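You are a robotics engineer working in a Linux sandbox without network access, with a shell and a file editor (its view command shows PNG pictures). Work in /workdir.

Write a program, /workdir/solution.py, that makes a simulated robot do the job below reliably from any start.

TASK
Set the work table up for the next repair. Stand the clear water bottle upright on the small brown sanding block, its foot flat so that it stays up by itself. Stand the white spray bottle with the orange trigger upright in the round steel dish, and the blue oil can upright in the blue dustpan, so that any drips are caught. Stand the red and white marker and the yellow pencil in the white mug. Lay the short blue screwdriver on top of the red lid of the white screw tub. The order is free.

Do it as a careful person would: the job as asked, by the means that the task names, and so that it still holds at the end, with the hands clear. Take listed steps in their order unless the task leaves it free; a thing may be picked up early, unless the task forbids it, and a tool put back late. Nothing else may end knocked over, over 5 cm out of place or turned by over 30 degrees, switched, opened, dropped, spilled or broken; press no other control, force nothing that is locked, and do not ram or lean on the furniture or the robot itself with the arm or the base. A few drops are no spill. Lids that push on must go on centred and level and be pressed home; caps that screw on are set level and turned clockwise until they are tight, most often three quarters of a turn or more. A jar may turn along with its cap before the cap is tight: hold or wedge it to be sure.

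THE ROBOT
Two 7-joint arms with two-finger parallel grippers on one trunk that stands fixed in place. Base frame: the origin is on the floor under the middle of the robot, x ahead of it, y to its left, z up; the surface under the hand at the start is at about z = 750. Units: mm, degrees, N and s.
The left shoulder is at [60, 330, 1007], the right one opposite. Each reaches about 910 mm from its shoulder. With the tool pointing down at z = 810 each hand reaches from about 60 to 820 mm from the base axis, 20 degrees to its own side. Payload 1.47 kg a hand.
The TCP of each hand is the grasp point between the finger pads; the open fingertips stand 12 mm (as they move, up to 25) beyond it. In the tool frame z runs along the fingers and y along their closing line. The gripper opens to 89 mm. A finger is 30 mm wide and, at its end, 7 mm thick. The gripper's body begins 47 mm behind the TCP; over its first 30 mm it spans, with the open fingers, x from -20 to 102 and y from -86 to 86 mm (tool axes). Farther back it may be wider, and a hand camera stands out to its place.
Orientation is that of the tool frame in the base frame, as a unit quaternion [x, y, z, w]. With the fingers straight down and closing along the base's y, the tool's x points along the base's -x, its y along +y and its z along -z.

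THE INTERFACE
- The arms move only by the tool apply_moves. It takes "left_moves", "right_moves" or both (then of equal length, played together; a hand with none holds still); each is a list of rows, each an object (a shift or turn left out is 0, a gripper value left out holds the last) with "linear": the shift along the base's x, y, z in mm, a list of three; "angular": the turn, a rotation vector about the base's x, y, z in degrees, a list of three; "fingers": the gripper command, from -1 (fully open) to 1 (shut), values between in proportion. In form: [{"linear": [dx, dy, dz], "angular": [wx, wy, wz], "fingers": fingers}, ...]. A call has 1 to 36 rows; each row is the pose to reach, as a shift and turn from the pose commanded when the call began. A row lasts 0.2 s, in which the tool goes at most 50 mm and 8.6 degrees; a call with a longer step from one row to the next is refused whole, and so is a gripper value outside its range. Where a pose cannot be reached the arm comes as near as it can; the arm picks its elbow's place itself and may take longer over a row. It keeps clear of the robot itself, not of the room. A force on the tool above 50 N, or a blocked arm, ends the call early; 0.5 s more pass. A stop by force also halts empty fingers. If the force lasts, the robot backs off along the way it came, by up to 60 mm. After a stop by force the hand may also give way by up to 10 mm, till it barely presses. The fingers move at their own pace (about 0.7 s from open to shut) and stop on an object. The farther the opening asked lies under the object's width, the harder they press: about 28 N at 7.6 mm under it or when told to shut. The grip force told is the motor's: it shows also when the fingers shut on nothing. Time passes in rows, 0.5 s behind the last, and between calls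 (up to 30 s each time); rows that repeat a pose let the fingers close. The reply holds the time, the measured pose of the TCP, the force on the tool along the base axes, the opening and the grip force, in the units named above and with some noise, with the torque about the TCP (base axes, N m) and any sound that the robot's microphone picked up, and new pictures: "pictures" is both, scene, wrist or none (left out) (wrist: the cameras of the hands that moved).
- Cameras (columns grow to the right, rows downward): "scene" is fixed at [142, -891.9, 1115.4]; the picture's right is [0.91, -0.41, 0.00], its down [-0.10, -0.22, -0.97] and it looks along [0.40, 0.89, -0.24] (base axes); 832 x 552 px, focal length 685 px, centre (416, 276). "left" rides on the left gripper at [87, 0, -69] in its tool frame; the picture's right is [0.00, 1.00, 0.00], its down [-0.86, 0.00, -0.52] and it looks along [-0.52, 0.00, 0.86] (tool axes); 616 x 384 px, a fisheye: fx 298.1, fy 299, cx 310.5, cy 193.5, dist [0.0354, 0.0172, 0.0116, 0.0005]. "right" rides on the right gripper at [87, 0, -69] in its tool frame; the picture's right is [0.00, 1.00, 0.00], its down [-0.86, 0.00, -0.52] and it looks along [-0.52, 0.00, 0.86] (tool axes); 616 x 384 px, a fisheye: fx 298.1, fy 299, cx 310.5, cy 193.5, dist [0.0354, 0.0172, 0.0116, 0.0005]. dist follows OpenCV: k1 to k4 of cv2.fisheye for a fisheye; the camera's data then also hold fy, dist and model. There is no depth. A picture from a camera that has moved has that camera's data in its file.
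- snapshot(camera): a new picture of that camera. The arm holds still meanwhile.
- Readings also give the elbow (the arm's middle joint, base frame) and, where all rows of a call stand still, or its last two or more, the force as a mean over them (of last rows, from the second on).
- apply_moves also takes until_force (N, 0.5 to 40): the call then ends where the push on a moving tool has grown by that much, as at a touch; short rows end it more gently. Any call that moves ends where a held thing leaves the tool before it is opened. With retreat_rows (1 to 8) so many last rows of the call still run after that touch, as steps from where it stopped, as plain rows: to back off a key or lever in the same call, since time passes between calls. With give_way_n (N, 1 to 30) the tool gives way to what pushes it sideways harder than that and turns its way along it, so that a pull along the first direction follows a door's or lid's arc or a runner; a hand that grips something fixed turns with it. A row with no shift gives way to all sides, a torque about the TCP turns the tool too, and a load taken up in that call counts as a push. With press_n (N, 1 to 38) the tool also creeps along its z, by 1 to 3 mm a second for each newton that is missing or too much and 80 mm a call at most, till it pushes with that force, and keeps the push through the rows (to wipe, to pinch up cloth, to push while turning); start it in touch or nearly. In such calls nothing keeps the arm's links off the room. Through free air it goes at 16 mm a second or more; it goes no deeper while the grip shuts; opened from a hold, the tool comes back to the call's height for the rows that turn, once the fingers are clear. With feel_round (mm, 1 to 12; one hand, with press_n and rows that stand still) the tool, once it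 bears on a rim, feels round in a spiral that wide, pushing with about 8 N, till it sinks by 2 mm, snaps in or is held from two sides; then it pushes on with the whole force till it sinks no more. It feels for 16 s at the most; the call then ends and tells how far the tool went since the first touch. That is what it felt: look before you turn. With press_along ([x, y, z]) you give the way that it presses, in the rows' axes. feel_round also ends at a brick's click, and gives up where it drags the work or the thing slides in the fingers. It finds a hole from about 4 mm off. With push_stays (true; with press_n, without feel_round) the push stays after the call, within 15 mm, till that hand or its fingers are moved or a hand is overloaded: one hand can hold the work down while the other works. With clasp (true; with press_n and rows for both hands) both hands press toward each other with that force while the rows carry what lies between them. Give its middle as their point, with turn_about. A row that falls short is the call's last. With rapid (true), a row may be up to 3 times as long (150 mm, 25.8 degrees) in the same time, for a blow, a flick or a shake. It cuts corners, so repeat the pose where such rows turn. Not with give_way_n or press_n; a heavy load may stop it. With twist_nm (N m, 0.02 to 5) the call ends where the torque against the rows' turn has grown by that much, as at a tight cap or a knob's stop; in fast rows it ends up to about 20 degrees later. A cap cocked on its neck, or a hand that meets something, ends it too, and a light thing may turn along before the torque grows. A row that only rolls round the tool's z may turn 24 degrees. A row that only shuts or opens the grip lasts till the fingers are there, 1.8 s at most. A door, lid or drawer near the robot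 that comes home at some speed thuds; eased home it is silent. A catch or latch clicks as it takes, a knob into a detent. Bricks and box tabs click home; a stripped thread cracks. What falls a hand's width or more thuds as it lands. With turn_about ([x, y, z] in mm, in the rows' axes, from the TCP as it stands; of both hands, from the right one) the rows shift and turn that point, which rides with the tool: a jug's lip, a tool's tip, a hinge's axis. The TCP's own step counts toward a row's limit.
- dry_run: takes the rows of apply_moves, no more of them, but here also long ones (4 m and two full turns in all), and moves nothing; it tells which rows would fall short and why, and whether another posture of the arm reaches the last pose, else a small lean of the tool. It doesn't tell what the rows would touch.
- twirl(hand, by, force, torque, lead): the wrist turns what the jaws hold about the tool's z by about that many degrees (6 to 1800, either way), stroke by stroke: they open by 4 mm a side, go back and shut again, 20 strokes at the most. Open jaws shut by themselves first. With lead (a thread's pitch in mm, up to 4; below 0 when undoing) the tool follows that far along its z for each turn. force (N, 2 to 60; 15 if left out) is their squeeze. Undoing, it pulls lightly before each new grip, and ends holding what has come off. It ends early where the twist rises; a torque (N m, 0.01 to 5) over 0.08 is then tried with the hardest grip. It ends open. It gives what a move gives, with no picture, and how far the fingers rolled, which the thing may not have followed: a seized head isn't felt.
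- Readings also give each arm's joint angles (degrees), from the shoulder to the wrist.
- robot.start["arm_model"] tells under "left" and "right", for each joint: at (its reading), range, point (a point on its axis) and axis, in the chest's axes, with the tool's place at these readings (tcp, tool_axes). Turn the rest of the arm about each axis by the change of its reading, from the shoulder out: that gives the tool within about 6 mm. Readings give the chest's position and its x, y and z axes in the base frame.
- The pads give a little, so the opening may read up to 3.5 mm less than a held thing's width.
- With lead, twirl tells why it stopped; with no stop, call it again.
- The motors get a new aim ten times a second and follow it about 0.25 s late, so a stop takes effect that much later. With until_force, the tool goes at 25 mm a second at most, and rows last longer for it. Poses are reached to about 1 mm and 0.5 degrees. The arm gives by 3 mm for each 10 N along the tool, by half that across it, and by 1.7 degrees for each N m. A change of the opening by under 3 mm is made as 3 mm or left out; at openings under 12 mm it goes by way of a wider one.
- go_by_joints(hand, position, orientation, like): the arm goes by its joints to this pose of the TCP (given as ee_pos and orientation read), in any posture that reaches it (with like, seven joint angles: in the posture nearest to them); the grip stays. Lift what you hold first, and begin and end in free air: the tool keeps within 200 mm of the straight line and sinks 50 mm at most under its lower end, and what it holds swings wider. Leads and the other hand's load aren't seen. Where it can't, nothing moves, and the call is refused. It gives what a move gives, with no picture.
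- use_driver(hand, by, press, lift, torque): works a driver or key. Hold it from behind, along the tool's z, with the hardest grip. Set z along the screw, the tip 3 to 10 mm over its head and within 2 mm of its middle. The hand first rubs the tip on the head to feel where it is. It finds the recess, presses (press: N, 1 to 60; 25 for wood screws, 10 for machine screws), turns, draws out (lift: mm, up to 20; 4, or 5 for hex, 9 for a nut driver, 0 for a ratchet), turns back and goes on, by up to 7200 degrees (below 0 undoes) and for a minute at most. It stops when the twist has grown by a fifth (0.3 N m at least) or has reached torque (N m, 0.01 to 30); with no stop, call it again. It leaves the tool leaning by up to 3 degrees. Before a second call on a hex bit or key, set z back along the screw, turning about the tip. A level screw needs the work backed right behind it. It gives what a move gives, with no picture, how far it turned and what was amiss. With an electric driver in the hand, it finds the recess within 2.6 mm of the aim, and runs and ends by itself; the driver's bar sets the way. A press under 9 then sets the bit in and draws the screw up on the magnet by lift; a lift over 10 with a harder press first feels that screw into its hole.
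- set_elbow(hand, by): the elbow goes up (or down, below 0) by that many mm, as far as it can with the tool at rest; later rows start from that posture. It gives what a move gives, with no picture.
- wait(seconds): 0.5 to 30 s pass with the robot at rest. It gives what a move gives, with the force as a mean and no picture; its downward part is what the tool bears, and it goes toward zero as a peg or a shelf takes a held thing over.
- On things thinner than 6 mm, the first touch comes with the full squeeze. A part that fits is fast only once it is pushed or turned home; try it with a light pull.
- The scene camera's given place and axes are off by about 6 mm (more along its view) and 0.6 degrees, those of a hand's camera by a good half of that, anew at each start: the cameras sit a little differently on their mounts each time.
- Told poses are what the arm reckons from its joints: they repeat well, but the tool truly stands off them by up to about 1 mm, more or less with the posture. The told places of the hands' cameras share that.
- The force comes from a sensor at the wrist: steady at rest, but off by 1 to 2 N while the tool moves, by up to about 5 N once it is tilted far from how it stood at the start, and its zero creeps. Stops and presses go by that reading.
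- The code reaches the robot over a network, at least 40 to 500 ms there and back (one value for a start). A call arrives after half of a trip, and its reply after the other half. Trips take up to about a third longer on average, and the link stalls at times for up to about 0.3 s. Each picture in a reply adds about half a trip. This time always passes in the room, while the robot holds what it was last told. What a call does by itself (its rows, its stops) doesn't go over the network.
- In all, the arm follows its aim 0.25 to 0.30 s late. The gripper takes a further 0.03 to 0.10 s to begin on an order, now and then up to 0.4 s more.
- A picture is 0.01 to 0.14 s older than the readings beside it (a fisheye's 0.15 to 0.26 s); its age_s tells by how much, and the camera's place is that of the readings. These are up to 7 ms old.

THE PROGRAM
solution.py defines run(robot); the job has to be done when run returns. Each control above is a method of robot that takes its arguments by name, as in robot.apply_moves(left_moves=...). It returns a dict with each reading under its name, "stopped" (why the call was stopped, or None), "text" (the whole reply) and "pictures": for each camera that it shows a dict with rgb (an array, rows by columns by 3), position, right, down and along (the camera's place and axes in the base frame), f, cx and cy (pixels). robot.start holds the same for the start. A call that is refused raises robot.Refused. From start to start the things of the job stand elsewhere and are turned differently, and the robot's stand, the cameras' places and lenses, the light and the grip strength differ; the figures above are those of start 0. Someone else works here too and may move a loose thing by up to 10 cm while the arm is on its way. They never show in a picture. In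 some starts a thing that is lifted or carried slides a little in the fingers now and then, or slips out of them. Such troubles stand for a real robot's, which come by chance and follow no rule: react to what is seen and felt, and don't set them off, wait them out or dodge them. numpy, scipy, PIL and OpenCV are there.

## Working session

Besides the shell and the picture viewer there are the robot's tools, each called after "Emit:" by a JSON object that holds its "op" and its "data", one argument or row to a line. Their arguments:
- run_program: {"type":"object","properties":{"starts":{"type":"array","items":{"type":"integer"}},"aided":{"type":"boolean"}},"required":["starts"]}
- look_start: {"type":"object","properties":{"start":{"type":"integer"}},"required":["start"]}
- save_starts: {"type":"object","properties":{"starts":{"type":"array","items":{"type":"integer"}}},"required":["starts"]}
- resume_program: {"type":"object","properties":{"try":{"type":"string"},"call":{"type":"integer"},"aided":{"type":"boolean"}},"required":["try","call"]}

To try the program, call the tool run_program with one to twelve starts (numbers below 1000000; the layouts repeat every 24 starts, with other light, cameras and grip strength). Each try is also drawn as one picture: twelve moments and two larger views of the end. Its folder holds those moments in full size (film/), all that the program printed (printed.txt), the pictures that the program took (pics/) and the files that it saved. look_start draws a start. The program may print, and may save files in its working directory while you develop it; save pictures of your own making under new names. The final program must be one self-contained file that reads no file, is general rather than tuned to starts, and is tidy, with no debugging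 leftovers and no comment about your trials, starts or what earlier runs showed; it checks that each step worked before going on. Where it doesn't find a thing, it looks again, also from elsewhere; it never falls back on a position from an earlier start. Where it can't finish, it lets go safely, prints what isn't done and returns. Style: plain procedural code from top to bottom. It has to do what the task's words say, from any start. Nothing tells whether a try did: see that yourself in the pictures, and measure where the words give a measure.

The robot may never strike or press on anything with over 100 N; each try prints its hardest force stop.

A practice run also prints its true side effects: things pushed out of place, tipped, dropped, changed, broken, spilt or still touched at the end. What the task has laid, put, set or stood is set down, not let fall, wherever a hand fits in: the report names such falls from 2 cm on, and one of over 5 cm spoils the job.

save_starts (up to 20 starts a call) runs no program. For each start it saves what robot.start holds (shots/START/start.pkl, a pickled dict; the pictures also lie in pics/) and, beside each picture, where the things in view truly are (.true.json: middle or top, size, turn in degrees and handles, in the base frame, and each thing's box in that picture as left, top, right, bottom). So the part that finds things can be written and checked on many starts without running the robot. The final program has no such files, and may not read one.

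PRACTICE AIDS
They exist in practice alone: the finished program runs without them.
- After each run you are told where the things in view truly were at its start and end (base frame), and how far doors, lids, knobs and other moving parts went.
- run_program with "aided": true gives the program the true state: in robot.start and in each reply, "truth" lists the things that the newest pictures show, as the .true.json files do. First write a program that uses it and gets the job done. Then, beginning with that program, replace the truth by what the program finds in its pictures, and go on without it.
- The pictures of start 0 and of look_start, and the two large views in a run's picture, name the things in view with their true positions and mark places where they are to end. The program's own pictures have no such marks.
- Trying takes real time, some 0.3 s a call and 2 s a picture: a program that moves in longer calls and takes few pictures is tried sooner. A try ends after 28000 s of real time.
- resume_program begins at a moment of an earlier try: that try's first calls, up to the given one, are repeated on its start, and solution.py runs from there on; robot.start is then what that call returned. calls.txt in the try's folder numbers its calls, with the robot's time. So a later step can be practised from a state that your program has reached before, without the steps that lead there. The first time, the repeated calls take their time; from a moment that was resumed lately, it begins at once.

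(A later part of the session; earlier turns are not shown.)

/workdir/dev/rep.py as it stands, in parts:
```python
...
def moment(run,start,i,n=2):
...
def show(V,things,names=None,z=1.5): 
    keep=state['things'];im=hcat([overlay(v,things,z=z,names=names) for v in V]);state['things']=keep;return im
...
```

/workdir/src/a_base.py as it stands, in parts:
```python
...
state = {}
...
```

```bash
cd /workdir; cat src/d_plan.py src/e_steps.py
```

```text
# ---------------------------------------------------------------- planning

def open_for(name):
    return WIDTH[name] + (36 if name in UPRIGHT else 28)


def pinch(name, point, yaw, tilt, sink):
    """The tool's pose in a thing's frame, with the pads on this point and their lowest edge sink below it."""
    sine, cosine = np.sin(np.radians(abs(tilt))), np.cos(np.radians(tilt))
    inward = min(sink / max(sine, 1e-6), 30) / 2
    beyond = tip_reach(WIDTH[name]) - (sink - inward * sine) / cosine
    return shift(*point) @ pointing(yaw, tilt) @ shift(np.sign(tilt) * (15 - inward), 0, -beyond)


def grips(name):
    """The ways to grip a thing, and a cost for each."""
    if name == "bottle":
        ways = [(pinch(name, (0, 0, 207), yaw, tilt, 14), tilt / 5)
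                for yaw in range(0, 360, 15) for tilt in (0, 25)]
    elif name == "spray":
        ways = [(pinch(name, (0, 0, 249), yaw, tilt, 19), abs(tilt) / 5)
                for yaw in (0, 180) for tilt in (-20, 0, 20, 35)]
    elif name == "can":
        ways = [(pinch(name, (0, 0, 102), yaw + skew, tilt, 7.5 if tilt else 5),
                 abs(skew) / 12 + (abs(tilt) / 25 if tilt else 2))
                for yaw, tilts in ((0, (0, -8, -16, -25)), (180, (30, 40, 50))) for tilt in tilts
                for skew in (-25, 0, 25)]
    elif name == "screwdriver":
        ways = [(shift(x, 0, 15) @ turn("x", roll) @ pinch(name, (0, 0, 0), yaw, tilt, 13 - abs(roll) / 2.5),
                 abs(tilt) / 15 + abs(x - 18) / 8 + abs(roll) / 3)
                for x in (10, 18, 26) for yaw in (0, 180) for tilt in (-15, 0, 15, 25, 35, 45) for roll in (-15, 0, 15)]
    else:
        radius, spots = (9, (-54, -48)) if name == "marker" else (4, (-62, -50, -38))
        ways = [(turn("z", yaw) @ pinch(name, (x, 0, radius), 0, tilt, radius - 0.8),
                 abs(tilt - 35) / 10 + (x - spots[0]) / 8)
                for x in spots for yaw in (0, 180) for tilt in (25, 35, 45)]
        ways += [(pinch(name, (x, 0, radius), yaw, tilt, radius - 0.8), 3 + abs(x) / 15 + tilt / 20)
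                 for x in (-50, -25, 0, 25, 50) for yaw in (0, 180) for tilt in (0, 30)]
    return np.array([way for way, _ in ways]), np.array([cost for _, cost in ways])


def goal_poses(name):
    """The poses in which a thing may be let go at its goal, and a cost for each."""
    goal = state["things"][GOALS[name]] @ shift(z=FLOOR[GOALS[name]])
    yaws = [turn("z", yaw) for yaw in range(0, 360, 18)]
    if name in HALF_LENGTH:
        centred = shift(-HALF_LENGTH[name], 0, -WIDTH[name] / 2)
        ways = [(goal @ yaw @ shift(-lean, aside) @ turn("y", 90 + lean) @ centred @ turn("z", end),
                 abs(lean - 16) / 8 + abs(aside) / 12)
                for yaw in yaws for lean in (8, 16) for end in (0, 180)
                for aside in ((0,) if name == "marker" else (-16, 0, 16))]
    elif name == "can":
        ways = [(goal @ shift(x, y) @ yaw, np.hypot(x + 10, y) / 10)
                for yaw in yaws for x, y in ((-10, 0), (-10, -30), (-10, 30))]
    elif name == "screwdriver":
        ways = [(goal @ yaw @ shift(-8), 0) for yaw in yaws]
    else:
        ways = [(goal @ yaw, 0) for yaw in yaws]
    return np.array([way for way, _ in ways]), np.array([cost for _, cost in ways], float)


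def way_out(name, tools, at_goal):
    """The offset from a pose that grips a thing to the pose from which the open hand comes and to which it leaves."""
    if name in UPRIGHT:
        return -70 * tools[..., :3, 2]
    if name in HALF_LENGTH and at_goal:
        return 40 * UP - 50 * tools[..., :3, 2]
    return 60 * UP - 25 * tools[..., :3, 2]


def lift_height(name):
    """How far a thing is lifted before the grip is checked."""
    return 110 if on_end(name, state["things"][name]) else 25 if name in UPRIGHT else 35


def hover_height(name, pose):
    """How far above its place a thing is held before it is lowered."""
    return 125 if on_end(name, pose) else 50 if name == "spray" else 30


def rate(hand, tools, offsets, opening, tree):
    """Postures for poses of the tool, and a cost that is infinite unless the arm can go from them along the offsets."""
    joints, good = inverse(hand, tools)
    costs = np.full(len(tools), np.inf)
    above_table = apply(tools, hand_balls(opening)[:, :3])[..., 2].min(-1) > TABLE + 2
    good = np.flatnonzero(good & above_table & (leeway(hand, joints) > 8))
    if not len(good):
        return joints, costs
    room, free = clearance(hand, joints[good], opening, tree), leeway(hand, joints[good])
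    for offset in offsets:
        path = joints[good]
        for share in (1 / 3, 2 / 3, 1):
            path, arrived = track(hand, path, moved(tools, share * offset)[good], 4)
            room = np.minimum(room, clearance(hand, path, opening, tree))
            free = np.minimum(free, np.where(arrived, leeway(hand, path), 0))
    wrist = np.maximum(0, 20 - np.abs(joints[good, 5])) / 3 + np.maximum(0, np.abs(joints[good, 4]) - 70) / 20
    cost = np.maximum(0, 30 - room) / 5 + np.maximum(0, 12 - room) + np.maximum(0, 28 - free) / 3 + wrist
    costs[good] = np.where((room > 1.5) & (free > 8), cost, np.inf)
    return joints, costs


def load_clearance(tools, name, grip, tree):
    """The least gap between the obstacles and a held thing or the hand that holds it."""
    load = np.pad(apply(np.linalg.inv(grip), state["hulls"][name]), ((0, 0), (0, 1)))
    balls = np.vstack([hand_balls(WIDTH[name]), load])
    return (distance(tree, apply(tools, balls[:, :3]), 75) - balls[:, 3]).min(-1)


def low_paths(name, grip, start, target, yaw, tree):
    """Straight and bent paths on which a held thing turns by yaw and rises only as far as it has to, and their costs."""
    way, tilt = (target - start)[:3, 3], turn_between(start, turn("z", -yaw) @ target)
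    length = max(np.linalg.norm(way[:2]), 1)
    steps = np.arange(2 * int(max(length / 28, np.linalg.norm([yaw, *tilt]) / 9, 4)) + 3)
    shares = (1 - np.cos(np.pi * steps / steps[-1])) / 2
    level = np.array([turn("z", share * yaw) @ nudge(start, np.append([0, 0, 0], share * tilt), np.zeros(3))
                      for share in shares])
    level[:, :3, 3] = start[:3, 3] + shares[:, None] * way
    lowest = apply(level @ np.linalg.inv(grip), state["hulls"][name])[..., 2].min(-1) - TABLE
    level[:, 2, 3] -= lowest
    ends = load_clearance(np.array([start, target]), name, grip, tree) - 2
    wanted = np.minimum(np.minimum(ends[0] + shares * length / 4, ends[1] + (1 - shares) * length / 4), 20)
    ladder, paths, costs = np.arange(30, 270, 18), [], []
    for bend in (0, -0.15, 0.15, -0.3, 0.3, -0.5, 0.5):
        path = moved(level, bend * np.sin(np.pi * shares)[:, None] * np.cross(way, UP))
        if path[:, 0, 3].max() > level[:, 0, 3].max() + 40 or path[:, 0, 3].min() < min(level[:, 0, 3].min(), 420):
            continue
        rungs = np.array([moved(path[::2], height * UP) for height in ladder])
        needs = ladder[(load_clearance(rungs, name, grip, tree) > wanted[::2]).argmax(0)].astype(float)
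        needs[[0, -1]] = np.maximum(needs[[0, -1]], lowest[[0, -1]])
        needs = np.minimum(np.maximum.accumulate(needs), np.maximum.accumulate(needs[::-1])[::-1])
        ramps = (needs - 14 * np.maximum(np.abs(steps[:, None] - steps[::2]) - 2, 0)).max(1)
        for floor in (0, 90, 170):
            heights = ndimage.gaussian_filter1d(np.maximum(ramps, floor), 1)
            paths.append(moved(path, heights[:, None] * UP))
            costs.append(heights.mean() + heights.max() / 2 + abs(bend) * length / 8)
    return np.array(paths), np.array(costs), wanted


def carry_path(hand, name, grip, joints, place, place_joints):
    """The lowest path on which the arm can carry a thing to just above its place, or None."""
    start, target = forward(hand, joints)[0], moved(place @ grip, hover_height(name, place) * UP)
    tree = obstacles(hand, without=(name,))
    sweep = [*forward(hand, np.linspace(joints, place_joints, 20))[0], target]
    yaw = np.diff(np.unwrap([heading(tool) for tool in sweep], period=360)).sum()
    paths, costs, wanted = low_paths(name, grip, start, target, yaw, tree)
    rows = np.concatenate([np.linspace(start[None], paths[:, 0], 7), np.swapaxes(paths, 0, 1),
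                           np.linspace(paths[:, -1], target[None], 7)])
    postures, good = [np.tile(joints, (len(paths), 1))], True
    for poses in [*rows, *np.linspace(target, place @ grip, 4)]:
        posture, arrived = track(hand, postures[-1], poses, 4)
        good = good & arrived & (np.abs(posture - postures[-1]).max(-1) < 20) & (leeway(hand, posture) > 6)
        postures.append(posture)
    gaps = np.minimum(clearance(hand, np.array(postures[1:len(rows) + 1]), WIDTH[name], tree),
                      load_clearance(rows, name, grip, tree))
    good &= (gaps > np.maximum(np.pad(wanted, 7, mode="edge") - 6, 1)[:, None]).all(0)
    if not good.any():
        return None
    path = paths[np.where(good, costs, np.inf).argmin()]
    return np.concatenate([line(start, path[0], 20), path[1:], line(path[-1], target, 20)])


def pick_costs(hand, name, tools):
    """Postures, costs and openings for taking hold of a thing; in a tight spot the fingers open less."""
    tree, out = obstacles(hand, without=(name,)), way_out(name, tools, at_goal=False)
    postures, wide = rate(hand, tools, [out], open_for(name), tree)
    narrow = rate(hand, tools, [out], open_for(name) - 16, tree)[1] + 4
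    return postures, np.minimum(wide, narrow), open_for(name) - 16 * (narrow < wide)


def place_costs(hand, name, ways, targets):
    """Postures and costs, by grip and target pose, for setting a thing down."""
    poses, costs = targets
    tools, hover = poses[None] @ ways[:, None], hover_height(name, poses[0])
    costs = np.where((tools[..., 2, 2] < -0.35) & (tools[..., 2, 3] >= poses[:, 2, 3]), costs, np.inf)
    tree = obstacles(hand, without=(name, GOALS[name]))
    room = np.min([distance(tree, apply(moved(poses, rise * UP), state["hulls"][name])).min(-1)
                   for rise in np.arange(0, hover, 20)], 0)
    costs = costs + np.maximum(0, 20 - room) / 3 + np.maximum(0, 8 - room)
    usable = np.isfinite(costs)
    postures = np.zeros((*costs.shape, 7))
    if usable.any():
        tree = tree if name == "screwdriver" else obstacles(hand, without=(name,))
        offsets = [hover * UP, way_out(name, tools[usable], at_goal=True)]
        postures[usable], more = rate(hand, tools[usable], offsets, open_for(name), tree)
        costs[usable] += more
    return postures, costs


def plan(name, targets):
    """The best hand, grip and posture with which to take a thing to one of the target poses, or None."""
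    options = []
    ways, costs = grips(name)
    for hand in HANDS:
        starts, more, _ = pick_costs(hand, name, state["things"][name] @ ways)
        usable = [i for i in np.argsort(costs + more)[:16] if np.isfinite(more[i])]
        if not usable:
            continue
        ends, totals = place_costs(hand, name, ways[usable], targets)
        totals += (costs + more)[usable, None] + np.abs(ends - starts[usable, None]).sum(-1) / 80
        options += [(totals[k, j], hand, ways[i], starts[i], targets[0][j], ends[k, j])
                    for k, i in enumerate(usable) for j in np.argsort(totals[k])[:2] if np.isfinite(totals[k, j])]
    for cost, hand, grip, posture, pose, end in sorted(options, key=lambda option: option[0])[:10]:
        lifted = track(hand, posture, moved(state["things"][name] @ grip, lift_height(name) * UP), 6)[0]
        if carry_path(hand, name, grip, lifted, pose, end) is not None:
            return {"cost": cost, "hand": hand, "grip": grip, "posture": posture, "pose": pose, "end": end}
    return None


def free_places(name):
    """Free places amid the things on the table, with costs that favour the near and the roomy ones."""
    front = np.sort([pose[0, 3] for pose in state["things"].values()])[1]
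    poses = np.array([shift(x, y, TABLE) @ turn("z", yaw) for x in front + np.arange(50, 200, 35)
                      for y in range(-160, 241, 40) for yaw in range(0, 360, 30)])
    room = distance(obstacles("left", without=(name,)), apply(poses, state["hulls"][name])).min(-1)
    costs = np.maximum(0, 70 - room) / 6 + np.linalg.norm((poses - state["things"][name])[:, :2, 3], axis=1) / 100
    costs[room < 20] = np.inf
    best = np.argsort(costs)[:120]
    return poses[best], costs[best]


def relay_poses(name):
    """Free places from which a thing can be taken to its goal with a fresh grip, and their costs."""
    poses, costs = free_places(name)
    onward = np.full(len(poses), np.inf)
    ways, own = grips(name)
    for hand in HANDS:
        ending = own + place_costs(hand, name, ways, goal_poses(name))[1].min(1)
        for i in np.argsort(ending)[:6]:
            onward = np.minimum(onward, ending[i] + pick_costs(hand, name, poses @ ways[i])[1])
    best = np.argsort(costs + onward)[:40]
    return poses[best], (costs + onward)[best]


def plan_from(name, pose):
    """The plan that would take a thing to its goal if it stood in this pose."""
    now, state["things"][name] = state["things"][name], pose
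    way = plan(name, goal_poses(name))
    state["things"][name] = now
    return way


def plan_step(name):
    """A plan that takes a thing to its goal or, if that is hard, to a place on the table that makes it easy."""
    direct = plan(name, goal_poses(name))
    if direct and direct["cost"] < 25:
        return direct
    poses, costs = relay_poses(name)
    for _ in range(5):
        first = plan(name, (poses, costs)) if len(poses) else None
        if first is None:
            break
        second = plan_from(name, first["pose"])
        if second and (direct is None or max(first["cost"], second["cost"]) + 8 < direct["cost"]):
            return dict(first, relay=(poses, costs + 10 * (np.abs(poses - first["pose"]).max((1, 2)) > 0)))
        others = np.abs(poses - first["pose"])[:, :2].dot([60, 0, 0, 1]).max(1) > 45
        poses, costs = poses[others], costs[others]
    return direct


# ---------------------------------------------------------------- the steps

def in_place(name):
    return not state["lost"] & {name, GOALS[name]} and rests_at_goal(name, state["things"][name])


def holds_well():
    hand, name, _ = state["held"]
    return abs(reading(hand, "opening") - WIDTH[name] + 1) < (3.5 if name == "pencil" else 6)


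def check_hold():
    if not holds_well():
        hand, name, _ = state["held"]
        raise Trouble(f"the {name} is not in the {hand} hand (opening {reading(hand, 'opening')} mm)")


def check_still(name, pose, limit):
    """Make sure that a thing is seen, and no farther than the limit from this pose."""
    if look(name) != "seen":
        state["lost"].add(name)
        raise Trouble(f"the {name} is not where it was")
    if differ(name, pose, state["things"][name]) > limit:
        raise Trouble(f"the {name} has been moved")


def take(name, way):
    """Grip a thing as planned and lift it a little."""
    hand, grip, planned = way["hand"], way["grip"], state["things"][name]
    out = way_out(name, planned @ grip, at_goal=False)
    set_fingers(hand, pick_costs(hand, name, (planned @ grip)[None])[2][0])
    travel(hand, track(hand, way["posture"], moved(planned @ grip, out), 8)[0])
    check_still(name, planned, 20)
    aim = state["things"][name]
    _, costs, openings = pick_costs(hand, name, (aim @ grip)[None])
    if np.isinf(costs[0]):
        raise Trouble(f"the way to the {name} is no longer clear")
    if abs(openings[0] - reading(hand, "opening")) > 5:
        set_fingers(hand, openings[0])
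    glide(hand, moved(aim @ grip, out))
    try:
        if creep(hand, moved(aim @ grip, out / 8), 5):
            raise Trouble(f"the fingers met something on their way to the {name}")
        check_still(name, aim, 8)
        tool = state["things"][name] @ grip
        if creep(hand, tool, 2) and np.linalg.norm((tool_of(hand) - tool)[:3, 3]) > 4:
            raise Trouble(f"the fingers met something beside the {name}")
    except Trouble:
        glide(hand, moved(tool_of(hand), out))
        raise
    set_fingers(hand, 0)
    state["held"] = hand, name, grip
    state["handled"].add(name)
    check_hold()
    glide(hand, moved(tool_of(hand), lift_height(name) * UP), pace=12)
    check_hold()
    look(name)
    if name in UPRIGHT and differ(name, tool_of(hand) @ np.linalg.inv(grip), held_pose()) > 14:
        lower_and_let_go()
        raise Trouble(f"the {name} slid in the fingers")


def bring(targets):
    """Carry the held thing to just above one of the target poses and return that pose."""
    hand, name, grip = state["held"]
    ends, costs = place_costs(hand, name, grip[None], targets)
    costs = costs[0] + np.abs(ends[0] - joints_of(hand)).sum(-1) / 80
    for i in [i for i in np.argsort(costs)[:8] if np.isfinite(costs[i])]:
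        path = carry_path(hand, name, grip, joints_of(hand), targets[0][i], ends[0, i])
        if path is not None:
            follow(hand, path)
            note("carried", name, len(path), "elbow", joints_of(hand)[2]) if abs(joints_of(hand)[2]) > 30 else 0
            return targets[0][i]
    raise Trouble(f"the {hand} hand finds no way to set the {name} down")


def lower(pose):
    """Lower the held thing toward a pose until it touches, and tell whether it did."""
    hand, name, grip = state["held"]
    glide(hand, moved(pose @ grip, hover_height(name, pose) * UP))
    touched = creep(hand, moved(pose @ grip, 14 * UP), 5) or creep(hand, moved(pose @ grip, -14 * UP), 1.5)
    note("touch", name, touched, (held_pose() - pose)[:3, 3].round(1)) if not touched or abs((held_pose() - pose)[2, 3]) > 3 else 0
    if touched and name in UPRIGHT:
        # A little further down, the surface takes the whole weight.
        glide(hand, moved(tool_of(hand), -1.5 * UP))
    check_hold()
    return touched


def let_go():
    """Open the hand, draw it back and see how the thing has settled."""
    hand, name, _ = state["held"]
    state["things"][name], state["held"] = held_pose(), None
    set_fingers(hand, open_for(name))
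    state["lost"].add(name)
    glide(hand, moved(tool_of(hand), way_out(name, tool_of(hand), at_goal=True)))
    if look(name) != "seen":
        go_home(hand)
        if look(name) != "seen":
            return
    state["lost"].remove(name)


def lower_and_let_go():
    """Set whatever is left in the fingers down where it is, without letting it fall."""
    hand = state["held"][0]
    if reading(hand, "opening") > 2:
        creep(hand, moved(tool_of(hand), (TABLE + 15 - tool_of(hand)[2, 3]) * UP), 3)
    let_go()


def set_aside(places):
    """Stand or lay the held thing on one of these places on the table."""
    pose = bring(places)
    check_hold()
    if not lower(pose):
        raise Trouble("the table was not felt")
    let_go()


def deliver():
    """Set the held thing down at its goal, following the goal if that has been moved."""
    hand, name, _ = state["held"]
    goal, tried = GOALS[name], []
    for _ in range(4):
        poses, costs = goal_poses(name)
        for pose in tried:
            costs = costs + [20 * (differ(name, pose, other) < 25) for other in poses]
        before = state["things"][goal]
        pose = bring((poses, costs))
        check_hold()
        if look(goal) == "missing":
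            break
        if differ(goal, before, state["things"][goal]) > 10:
            continue
        touched = lower(state["things"][goal] @ np.linalg.inv(before) @ pose)
        shown = look(goal)
        if touched and shown != "missing" and rests_at_goal(name, held_pose()):
            state["fallen"].discard(name)
            return let_go()
        note("not in place", name, touched, shown, (np.linalg.inv(state["things"][goal]) @ held_pose())[:3, 3].round())
        glide(hand, moved(tool_of(hand), hover_height(name, pose) * UP))
        tried.append(pose)
    state["lost"].add(goal)
    raise Trouble(f"the {name} could not be set down at the {goal}")


def recover():
    """After trouble, free the hand of what it may still hold without letting that fall."""
    try:
        if state["held"] and holds_well():
            set_aside(free_places(state["held"][1]))
    except Trouble as trouble:
        print(f"Trouble: {trouble}.")
    if state["held"]:
        state["fallen"].add(state["held"][1])
        lower_and_let_go()


def work_on(name):
    """Take one step with a thing, and tell how much of a setback it has met."""
    if state["lost"] & {name, GOALS[name]}:
        search()
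        if state["lost"] & {name, GOALS[name]}:
            return 6
        if name not in undone():
            return 0.5
    way = plan_step(name)
    if way is None:
        note("no plan", name)
        state["lost"].add(name)
        return 2
    note("relay" if "relay" in way else "plan", name, way["hand"], round(way["cost"]))
    go_home(other_hand(way["hand"]))
    take(name, way)
    if "relay" in way:
        set_aside(way["relay"])
    else:
        deliver()
    return 0.5


def undone():
    """The things that are not at their goals, or have fallen there instead of being set down."""
    return [name for name in GOALS if name in state["fallen"] or not in_place(name)]


def inspect():
    """Draw both hands back and check that every thing still rests at its goal."""
    for hand in HANDS:
        go_home(hand)
    views = snap(*HANDS)
    for name in [*dict.fromkeys(GOALS.values()), *GOALS]:
        if name in state["things"] and review(views, name, False) != "seen":
            note("inspect: unseen", name, "%.2f %d" % support(views, name, state["things"][name], 3))
            state["lost"].add(name)
    if state["lost"] - {"fan"}:
        search()


def prepare(robot):
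    state.clear()
    state.update(robot=robot, reply=dict(robot.start), things={}, held=None,
                 lost=set(SHAPES), handled=set(), fallen=set(),
                 arms={hand: arm_model(robot.start, hand) for hand in HANDS},
                 mounts={hand: np.eye(4) for hand in HANDS},
                 skins={name: skin(name, 6) for name in SHAPES},
                 hulls={name: skin(name, 18 if name in UPRIGHT else 10) for name in GOALS})
    state["home"] = {hand: inverse(hand, watch_pose(hand)[None])[0][0] for hand in HANDS}
    prepare_shapes()


def attempt(step, *arguments):
    """Take a step and return its result, or None after trouble."""
    try:
        return step(*arguments)
    except Trouble as trouble:
        print(f"Trouble: {trouble}.")
        return None


def run(robot):
    prepare(robot)
    for hand in HANDS:
        attempt(glide, hand, moved(tool_of(hand), max(0, 1110 - tool_of(hand)[2, 3]) * UP))
    attempt(search)
    note("survey", survey_errors())
    setbacks = dict.fromkeys(GOALS, 0.0)
    for _ in range(3):
        while todo := [name for name in undone() if setbacks[name] < 10]:
            name = min(todo, key=lambda name: setbacks[name] // 2)
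            setback = attempt(work_on, name)
            setbacks[name] += 1 if setback is None else setback
            attempt(recover)
        attempt(inspect)
        if all(setbacks[name] >= 10 for name in undone()):
            break
    for name in undone():
        print(f"Not done: the {name} is not known to be at the {GOALS[name]}.")
    if not undone():
        print("Done: all six things were seen in their places.")
```

```bash
cd /workdir; cat runs/012_start16/printed.txt | head -80; ls runs/012_start16 runs/012_start16/film; sed -n 120,160p runs/012_start16/calls.txt | cut -c1-220; cat dev/rep.py dev/inject.py dev/logwrap.py
```

```text
[29 39s] survey ([], '')
[29 39s] plan marker right 9
[36 78s]   ~moved marker pen [ 372. -117.  759.] -> [ 449. -180.  759.] tilt 0 yaw -64.0
[38 82s] update marker 0.03>0.74 110.0 104
Trouble: the marker has been moved.
[39 87s] plan marker right 8
[54 110s]   ~slid marker pen [36.  1. 52.] -> [100.   8. 217.] [547. -58. 758.] tilt 55 open 25.5
[54 110s]   ~moved pencil [464.  17. 754.] -> [461.  13. 754.] tilt 12 yaw -26.0
[56 120s] DROP marker 37/56 [520.  20. 106.] open 0.0 [([547.0, -58.0, 758.0], 54, [744.0, 772.0])]
Trouble: the marker is not in the right hand (opening 0.0 mm).
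Trouble: the right arm fell short of its aim.
[58 124s] plan pencil right 5
[64 134s] update marker 0.04>0.81 77.0 262
[64 134s] update pencil 0.50>0.87 92.0 10
[75 157s]   ~slid pencil [29.  0. 64.] -> [ 67. -64. 289.] [484. -92. 754.] tilt 81 open 16.1
[77 167s] DROP pencil 36/55 [520.  34. 120.] open 0.0 [([484.0, -91.0, 754.0], 72, [749.0, 759.0])]
Trouble: the pencil is not in the right hand (opening 0.0 mm).
Trouble: the right arm fell short of its aim.
[107 206s] search pencil 0.92
[107 206s] plan pencil left 5
[124 250s]   ~slid pencil [34.  0. 55.] -> [230.  88. 119.] [470.  22. 763.] tilt 20 open 16.1
[126 260s] DROP pencil 44/56 [572.   4. 121.] open 0.0 [([471.0, 22.0, 762.0], 20, [747.0, 777.0])]
Trouble: the pencil is not in the left hand (opening 0.0 mm).
[130 264s] update pencil 0.00>0.81 64.0 350
[130 264s] plan marker right 15
[144 309s]   ~moved pencil [471.  22. 762.] -> [471.  22. 779.] tilt 28 yaw 167.0
[146 311s] update pencil 0.21>0.85 92.0 54
[147 311s]   ~moved mug [618.   0. 797.] -> [652.  -6. 795.] tilt 41 yaw 3.0
[147 311s]   ~moved pencil [471.  22. 779.] -> [459.  22. 754.] tilt 18 yaw 164.0
[148 324s]   ~slid marker pen [37.  1. 53.] -> [218. 118. 111.] [481. -31. 759.] tilt 125 open 25.5
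[148 324s]   ~moved pencil [459.  22. 754.] -> [462.  37. 754.] tilt 162 yaw 165.0
[148 324s]   ~moved dustpan [ 660. -212.  782.] -> [ 662. -215.  782.] tilt 0 yaw -91.0
[150 334s] DROP marker 49/54 [599.   9. 132.] open 0.0 [([487.0, -28.0, 759.0], 179, [749.0, 768.0])]
Trouble: the marker is not in the right hand (opening 0.0 mm).
[154 339s] update pencil 0.00>0.81 46.0 53
[154 339s] update marker 0.07>0.72 120.0 291
[154 339s] plan marker right 18
[169 385s]   ~slid marker pen [37. -0. 51.] -> [228. -20.  97.] [547.  13. 758.] tilt 162 open 25.5
[169 385s]   ~moved pencil [462.  37. 754.] -> [353.  -2. 754.] tilt 52 yaw 96.0
[171 398s] DROP marker 26/28 [604.  -4. 132.] open 0.0 [([547.0, 13.0, 758.0], 162, [746.0, 771.0])]
Trouble: the marker is not in the right hand (opening 0.0 mm).
[175 402s] update marker 0.04>0.69 96.0 274
[175 402s] plan pencil right 5
[180 420s] update pencil 0.00>0.80 93.0 215
Trouble: the pencil has been moved.
[180 420s] plan pencil right 6
[197 454s]   ~slid pencil [35.  1. 55.] -> [145. -39. 247.] [577.  65. 758.] tilt 32 open 16.1
[199 464s] DROP pencil 38/52 [569. -33. 120.] open 0.0 [([576.0, 64.0, 754.0], 36, [748.0, 759.0])]
Trouble: the pencil is not in the right hand (opening 0.0 mm).
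[203 469s] update pencil 0.01>0.76 76.0 291
[203 469s] plan marker left 21
Trouble: the marker could not be set down at the mug.
[224 527s] carried marker 50 elbow -44.1
[231 538s] update mug 0.15>0.50 101.0 106
[256 570s] search mug 0.64
[256 570s] no plan marker
[256 570s] plan pencil left 35
Trouble: the left arm has no clear way.
[257 593s] plan pencil left 35
Trouble: the left arm has no clear way.
[283 636s] no plan marker
[283 636s] plan pencil left 35
Trouble: the left arm has no clear way.
[284 660s] plan pencil left 35
Trouble: the left arm has no clear way.
[310 703s] no plan marker
[310 703s] plan pencil left 35
Trouble: the left arm has no clear way.
[311 720s] plan pencil left 35
Trouble: the left arm has no clear way.
Not done: the marker is not known to be at the mug.
Not done: the pencil is not known to be at the mug.
real 1473 s, cpu 369, in calls 857
runs/012_start16:
calls.txt
film
film.png
log.pkl
pics
printed.txt
solution.py

runs/012_start16/film:
00_0s.png
01_24s.png
02_76s.png
03_102s.png
04_132s.png
05_173s.png
06_235s.png
07_308s.png
08_402s.png
09_502s.png
10_625s.png
11_762s.png
120 242.9 s apply_moves
121 243.0 s snapshot
122 243.2 s snapshot
123 249.6 s apply_moves
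124 256.6 s apply_moves
125 258.2 s wait
126 259.8 s apply_moves
127 261.6 s apply_moves
128 264.2 s apply_moves
129 264.2 s snapshot
130 264.5 s snapshot
131 269.1 s go_by_joints
132 270.7 s go_by_joints
133 272.4 s apply_moves
134 274.9 s go_by_joints
135 276.6 s go_by_joints
136 276.7 s snapshot
137 277.0 s snapshot
138 289.2 s apply_moves
139 293.0 s apply_moves
140 293.1 s snapshot
141 293.4 s snapshot
142 307.6 s apply_moves
143 309.4 s apply_moves
144 311.4 s apply_moves
145 311.4 s snapshot
146 311.7 s snapshot
147 324.2 s apply_moves
148 331.2 s apply_moves
149 332.7 s wait
150 334.3 s apply_moves
151 336.1 s apply_moves
152 338.7 s apply_moves
153 338.7 s snapshot
154 339.1 s snapshot
155 354.7 s apply_moves
156 357.6 s go_by_joints
157 360.4 s go_by_joints
158 360.5 s snapshot
159 360.7 s snapshot
160 368.5 s apply_moves
from data import *
import off
def moment(run,start,i,n=2):
    "state as it was just before the look whose last picture is call i (0-based); returns its views"
    st,L=logof(run,start) if (run,start)!=moment.key else moment.log
    moment.key=(run,start);moment.log=(st,L)
    state.clear();rep=dict(st)
    for e in L[:i+1]: rep.update({k:v for k,v in e.items() if k!='pictures'})
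    e=L[i]
    state.update(reply=rep,arms={h:arm_model(st,h) for h in HANDS},skins=SK,hulls=HU,things=dict(e['things']),held=e['held'],mounts=dict(e['mounts']),fallen=set(),lost=set(e['lost']),handled=set(e['handled']))
    state['home']={h:inverse(h,watch_pose(h)[None])[0][0] for h in HANDS};prepare_shapes()
    for k,v in e.get('more',{}).items(): state[k]=v
    V=[make_view(c,p) for x in L[i-n+1:i+1] for c,p in x['pictures'].items()]
    return V,L
moment.key=None
def show(V,things,names=None,z=1.5): 
    keep=state['things'];im=hcat([overlay(v,things,z=z,names=names) for v in V]);state['things']=keep;return im
def truth_at(L,i):
    T={}
    keep=state['things']
    for e in L[:i+1]:
        state['things']=T;T=dict(T,**from_truth(e.get('truth',[])))
    state['things']=keep;return T


import sys as _sys
_rng = np.random.default_rng(); _follow = follow
_DROPS = dict(DROPLIST)
def follow(hand, poses):
    name = state["held"] and state["held"][1]
    if name and _sys._getframe(1).f_code.co_name == 'bring' and _sys._getframe(2).f_code.co_name == 'deliver' and _DROPS.get(name, 0) > 0:
        _DROPS[name] -= 1
        k = int(len(poses) * _rng.uniform(0.25, 1.0)); k = min(k, len(poses) - 1)
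        if k > 30: play(hand, poses[:k - 30])
        part = list(poses[max(k - 30, 0):k + 2]); start = tool_of(hand)
        rows = [{"linear": (p - start)[:3, 3].tolist(), "angular": turn_between(start, p).tolist()} for p in part]
        rows[-2]["fingers"] = 1 - 2 * (WIDTH[name] + 9) / 89
        command("apply_moves", **{f"{hand}_moves": rows})
        command("wait", seconds=1); set_fingers(hand, 0)
        note("DROP", name, "%d/%d" % (k, len(poses)), (foot_of(name, held_pose()) - [0, 0, 750]).round(), "open", reading(hand, "opening"),
             [(t['centre'], t['tilt'], t['foot_top_z']) for t in _log[-1].get('truth', []) if NAMES.get(t['name']) == name])
        check_hold()
    _follow(hand, poses)
for _n in SKIP: GOALS.pop(_n)
import pickle as _pickle, time as _time, traceback as _tb
_log = []; _last = {}
def note(*a):
    print('[%d %.0fs]' % (len(_log), state["reply"]["clock"]), *a)
class _Spy:
    def __init__(s, r): s.r = r; s.start = r.start; s.Refused = r.Refused
    def __getattr__(s, n):
        def f(**k):
            t = _time.time(); out = getattr(s.r, n)(**k)
            e = {a: b for a, b in out.items() if a != 'text'}
            e['call'] = n; e['args'] = {a: (b if not a.endswith('moves') else len(b)) for a, b in k.items()}; e['real'] = _time.time() - t
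            e['held'] = state.get('held'); e['things'] = dict(state.get('things', {})); e['mounts'] = dict(state['mounts']); e['lost'] = set(state['lost']); e['handled'] = set(state['handled']); e['more'] = {'fallen': set(state['fallen'])}
            _log.append(e)
            if out.get('stopped') and 'until_force' not in k: note('STOPPED', out['stopped'])
            for a in out:
                if 'sound' in a: note('SOUND', out[a])
            for t in out.get('truth', []):
                key = t['name'] + (str(t['size'][0]) if t['name'] == 'lid' else '')
                if 'size' not in t or key in ('screw', 'base plate'): continue
                h = state.get('held'); mine = h and (NAMES.get(key) == h[1] or (key == 'lid32.0' and h[1] == 'bottle'))
                c = np.array(t['centre'])
                if mine and key != 'lid32.0' and not k.get('until_force'):
                    T = tool_of_reply(out, h[0])
                    if T is not None:
                        rel = np.linalg.inv(T)[:3] @ np.r_[c, 1]
                        if 'rel' in _last and np.linalg.norm(rel - _last['rel']) > 7: note('  ~slid', key, _last['rel'].round(), '->', rel.round(), c, 'tilt', t['tilt'], 'open', out[h[0] + '_opening'])
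                        if 'rel' not in _last or np.linalg.norm(rel - _last['rel']) > 7: _last['rel'] = rel
                elif not mine and key in _last and np.linalg.norm(c - _last[key]) > 3 and key != 'lid32.0' and not (key in ('marker pen', 'pencil') and c[2] > 800):
                    note('  ~moved', key, _last[key], '->', c, 'tilt', t['tilt'], 'yaw', t['yaw'])
                if mine or key not in _last or np.linalg.norm(c - _last[key]) > 3: _last[key] = c
            if not state.get('held'): _last.pop('rel', None)
            return out
        return f
def survey_errors():
    T = {}
    for e in [state['robot'].start] + _log: T.update(from_truth(e.get('truth', [])))
    o = []
    for n, P in state['things'].items():
        if n not in T: continue
        d = np.hypot(*(P - T[n])[:2, 3]); a = (heading(P) - heading(T[n]) + 180) % 360 - 180
        if n in ('pencil', 'block'): a = (a + 90) % 180 - 90
        if n in ROUND: a = 0
        if d > (9 if n in ('pencil', 'fan') else 4) or abs(a) > 4: o.append('%s %.0f/%.0f' % (n, d, a))
    return o, state['lost'] or ''
def tool_of_reply(r, h):
    if h + '_ee_pos' not in r: return None
    T = shift(*r[h + '_ee_pos']); T[:3, :3] = Rotation.from_quat(r[h + '_orientation']).as_matrix(); return T
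_run = run
def run(robot):
    t = _time.time(); _log.clear(); _last.clear()
    try:
        _run(_Spy(robot))
    except Exception:
        print(_tb.format_exc())
    print('real %.0f s, cpu %.0f, in calls %.0f' % (_time.time() - t, _time.process_time(), sum(e['real'] for e in _log)))
    for e in _log:
        for p in e.get('pictures', {}).values():
            p['png'] = cv2.imencode('.png', p['rgb'])[1].tobytes()
        e['pictures'] = {c: {a: b for a, b in p.items() if a != 'rgb'} for c, p in e.get('pictures', {}).items()}
    _pickle.dump((robot.start, _log), open('log.pkl', 'wb'))
```

View /workdir/runs/012_start16/film.png

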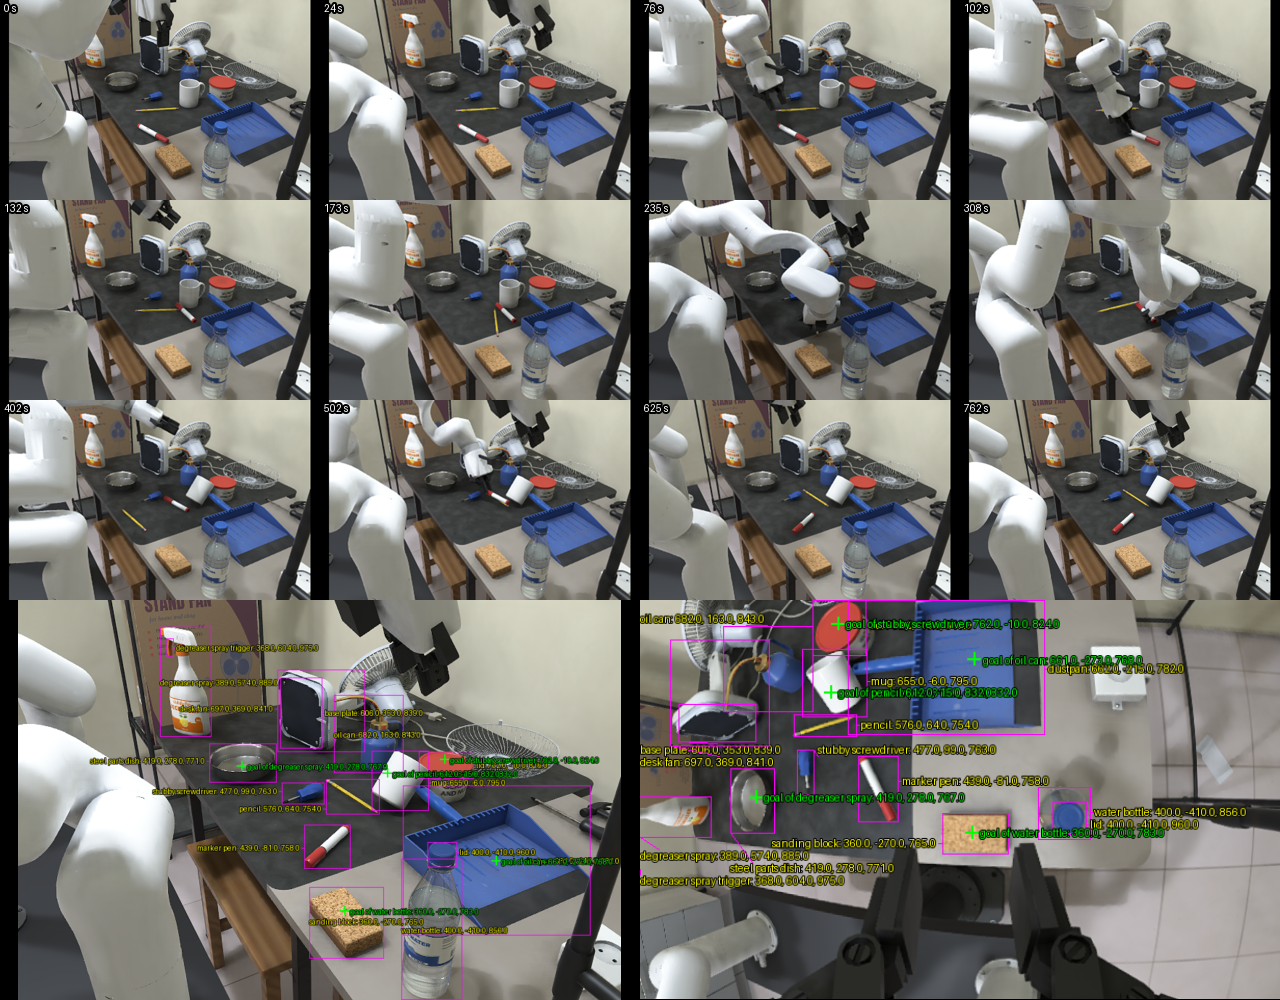

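```bash
cd /workdir/dev; cat > /tmp/a.py <<'E'
import sys; sys.path.insert(0,'/workdir/dev')
from rep import *
V,L=moment('012',16,145)
for i in range(139,151):
    e=L[i]
    print(i,e['call'],e['args'],e.get('right_ee_pos'),e.get('right_opening'),e.get('right_ft_force'),e.get('stopped'),[(t['name'],t['centre'],t['tilt'],t['yaw']) for t in e.get('truth',[]) if t['name'] in('mug','pencil','marker pen')])
ims=[]
for i in (140,145,153):
    V,L=moment('012',16,i)
    ims.append(show(V,state['things'],names=['mug','marker','pencil'],z=1))
cv2.imwrite('o.png',np.vstack(ims)[:,:,::-1])
E
OMP_NUM_THREADS=1 python /tmp/a.py
```

```text
139 snapshot {'camera': 'left'} None None None None [('marker pen', [547.0, -58.0, 758.0], 54, 87.0), ('mug', [618.0, 0.0, 797.0], 0, 0.0), ('pencil', [471.0, 22.0, 762.0], 20, 167.0)]
140 snapshot {'camera': 'right'} None None None None [('marker pen', [547.0, -58.0, 758.0], 54, 87.0), ('mug', [618.0, 0.0, 797.0], 0, 0.0), ('pencil', [471.0, 22.0, 762.0], 20, 167.0)]
141 apply_moves {'right_moves': 7, 'until_force': 4} [542.0, -118.8, 780.3] 44.9 [0.7, 0.5, 0.0] None [('marker pen', [547.0, -58.0, 758.0], 54, 87.0), ('mug', [618.0, 0.0, 797.0], 0, 0.0), ('pencil', [471.0, 22.0, 762.0], 20, 167.0)]
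142 apply_moves {'right_moves': 4} [542.1, -118.9, 780.2] 16.8 [1.1, 0.6, -0.3] None [('marker pen', [547.0, -58.0, 758.0], 56, 87.0), ('mug', [618.0, 0.0, 797.0], 0, 0.0), ('pencil', [471.0, 22.0, 762.0], 20, 167.0)]
143 apply_moves {'right_moves': 7} [541.8, -118.7, 814.6] 16.8 [1.0, 0.6, -0.6] None [('marker pen', [547.0, -58.0, 793.0], 56, 87.0), ('mug', [618.0, 0.0, 797.0], 0, 0.0), ('pencil', [471.0, 22.0, 779.0], 28, 167.0)]
144 snapshot {'camera': 'left'} None None None None [('marker pen', [547.0, -58.0, 793.0], 56, 87.0), ('mug', [618.0, 0.0, 797.0], 0, 0.0), ('pencil', [471.0, 22.0, 779.0], 28, 167.0)]
145 snapshot {'camera': 'right'} None None None None [('marker pen', [547.0, -58.0, 792.0], 56, 87.0), ('mug', [618.0, 0.0, 797.0], 0, 0.0), ('pencil', [471.0, 22.0, 779.0], 28, 167.0)]
146 apply_moves {'right_moves': 19} [552.6, -102.8, 918.7] 16.8 [0.9, 0.3, -0.8] None [('marker pen', [584.0, -61.0, 880.0], 57, 55.0), ('mug', [652.0, -6.0, 795.0], 41, 3.0), ('pencil', [459.0, 22.0, 754.0], 18, 164.0)]
147 apply_moves {'right_moves': 32} [598.8, -30.3, 1003.9] 25.5 [0.9, 0.5, -0.4] None [('marker pen', [481.0, -31.0, 759.0], 125, 121.0), ('mug', [655.0, -6.0, 795.0], 41, 23.0), ('pencil', [462.0, 37.0, 754.0], 162, 165.0)]
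148 wait {'seconds': 1} [599.0, -30.4, 1003.9] 25.5 [1.0, 0.5, -0.5] None [('marker pen', [487.0, -28.0, 759.0], 179, 120.0), ('mug', [655.0, -6.0, 795.0], 41, 23.0), ('pencil', [462.0, 38.0, 754.0], 180, 165.0)]
149 apply_moves {'right_moves': 4} [599.0, -30.4, 1003.9] 0.0 [0.9, 0.5, -0.5] None [('marker pen', [487.0, -28.0, 759.0], 179, 120.0), ('mug', [655.0, -6.0, 795.0], 41, 23.0), ('pencil', [462.0, 38.0, 754.0], 180, 165.0)]
150 apply_moves {'right_moves': 4} [599.0, -30.4, 1003.9] 44.9 [0.9, 0.4, -0.6] None [('marker pen', [487.0, -28.0, 759.0], 179, 120.0), ('mug', [655.0, -6.0, 795.0], 41, 23.0), ('pencil', [462.0, 38.0, 754.0], 180, 165.0)]
```

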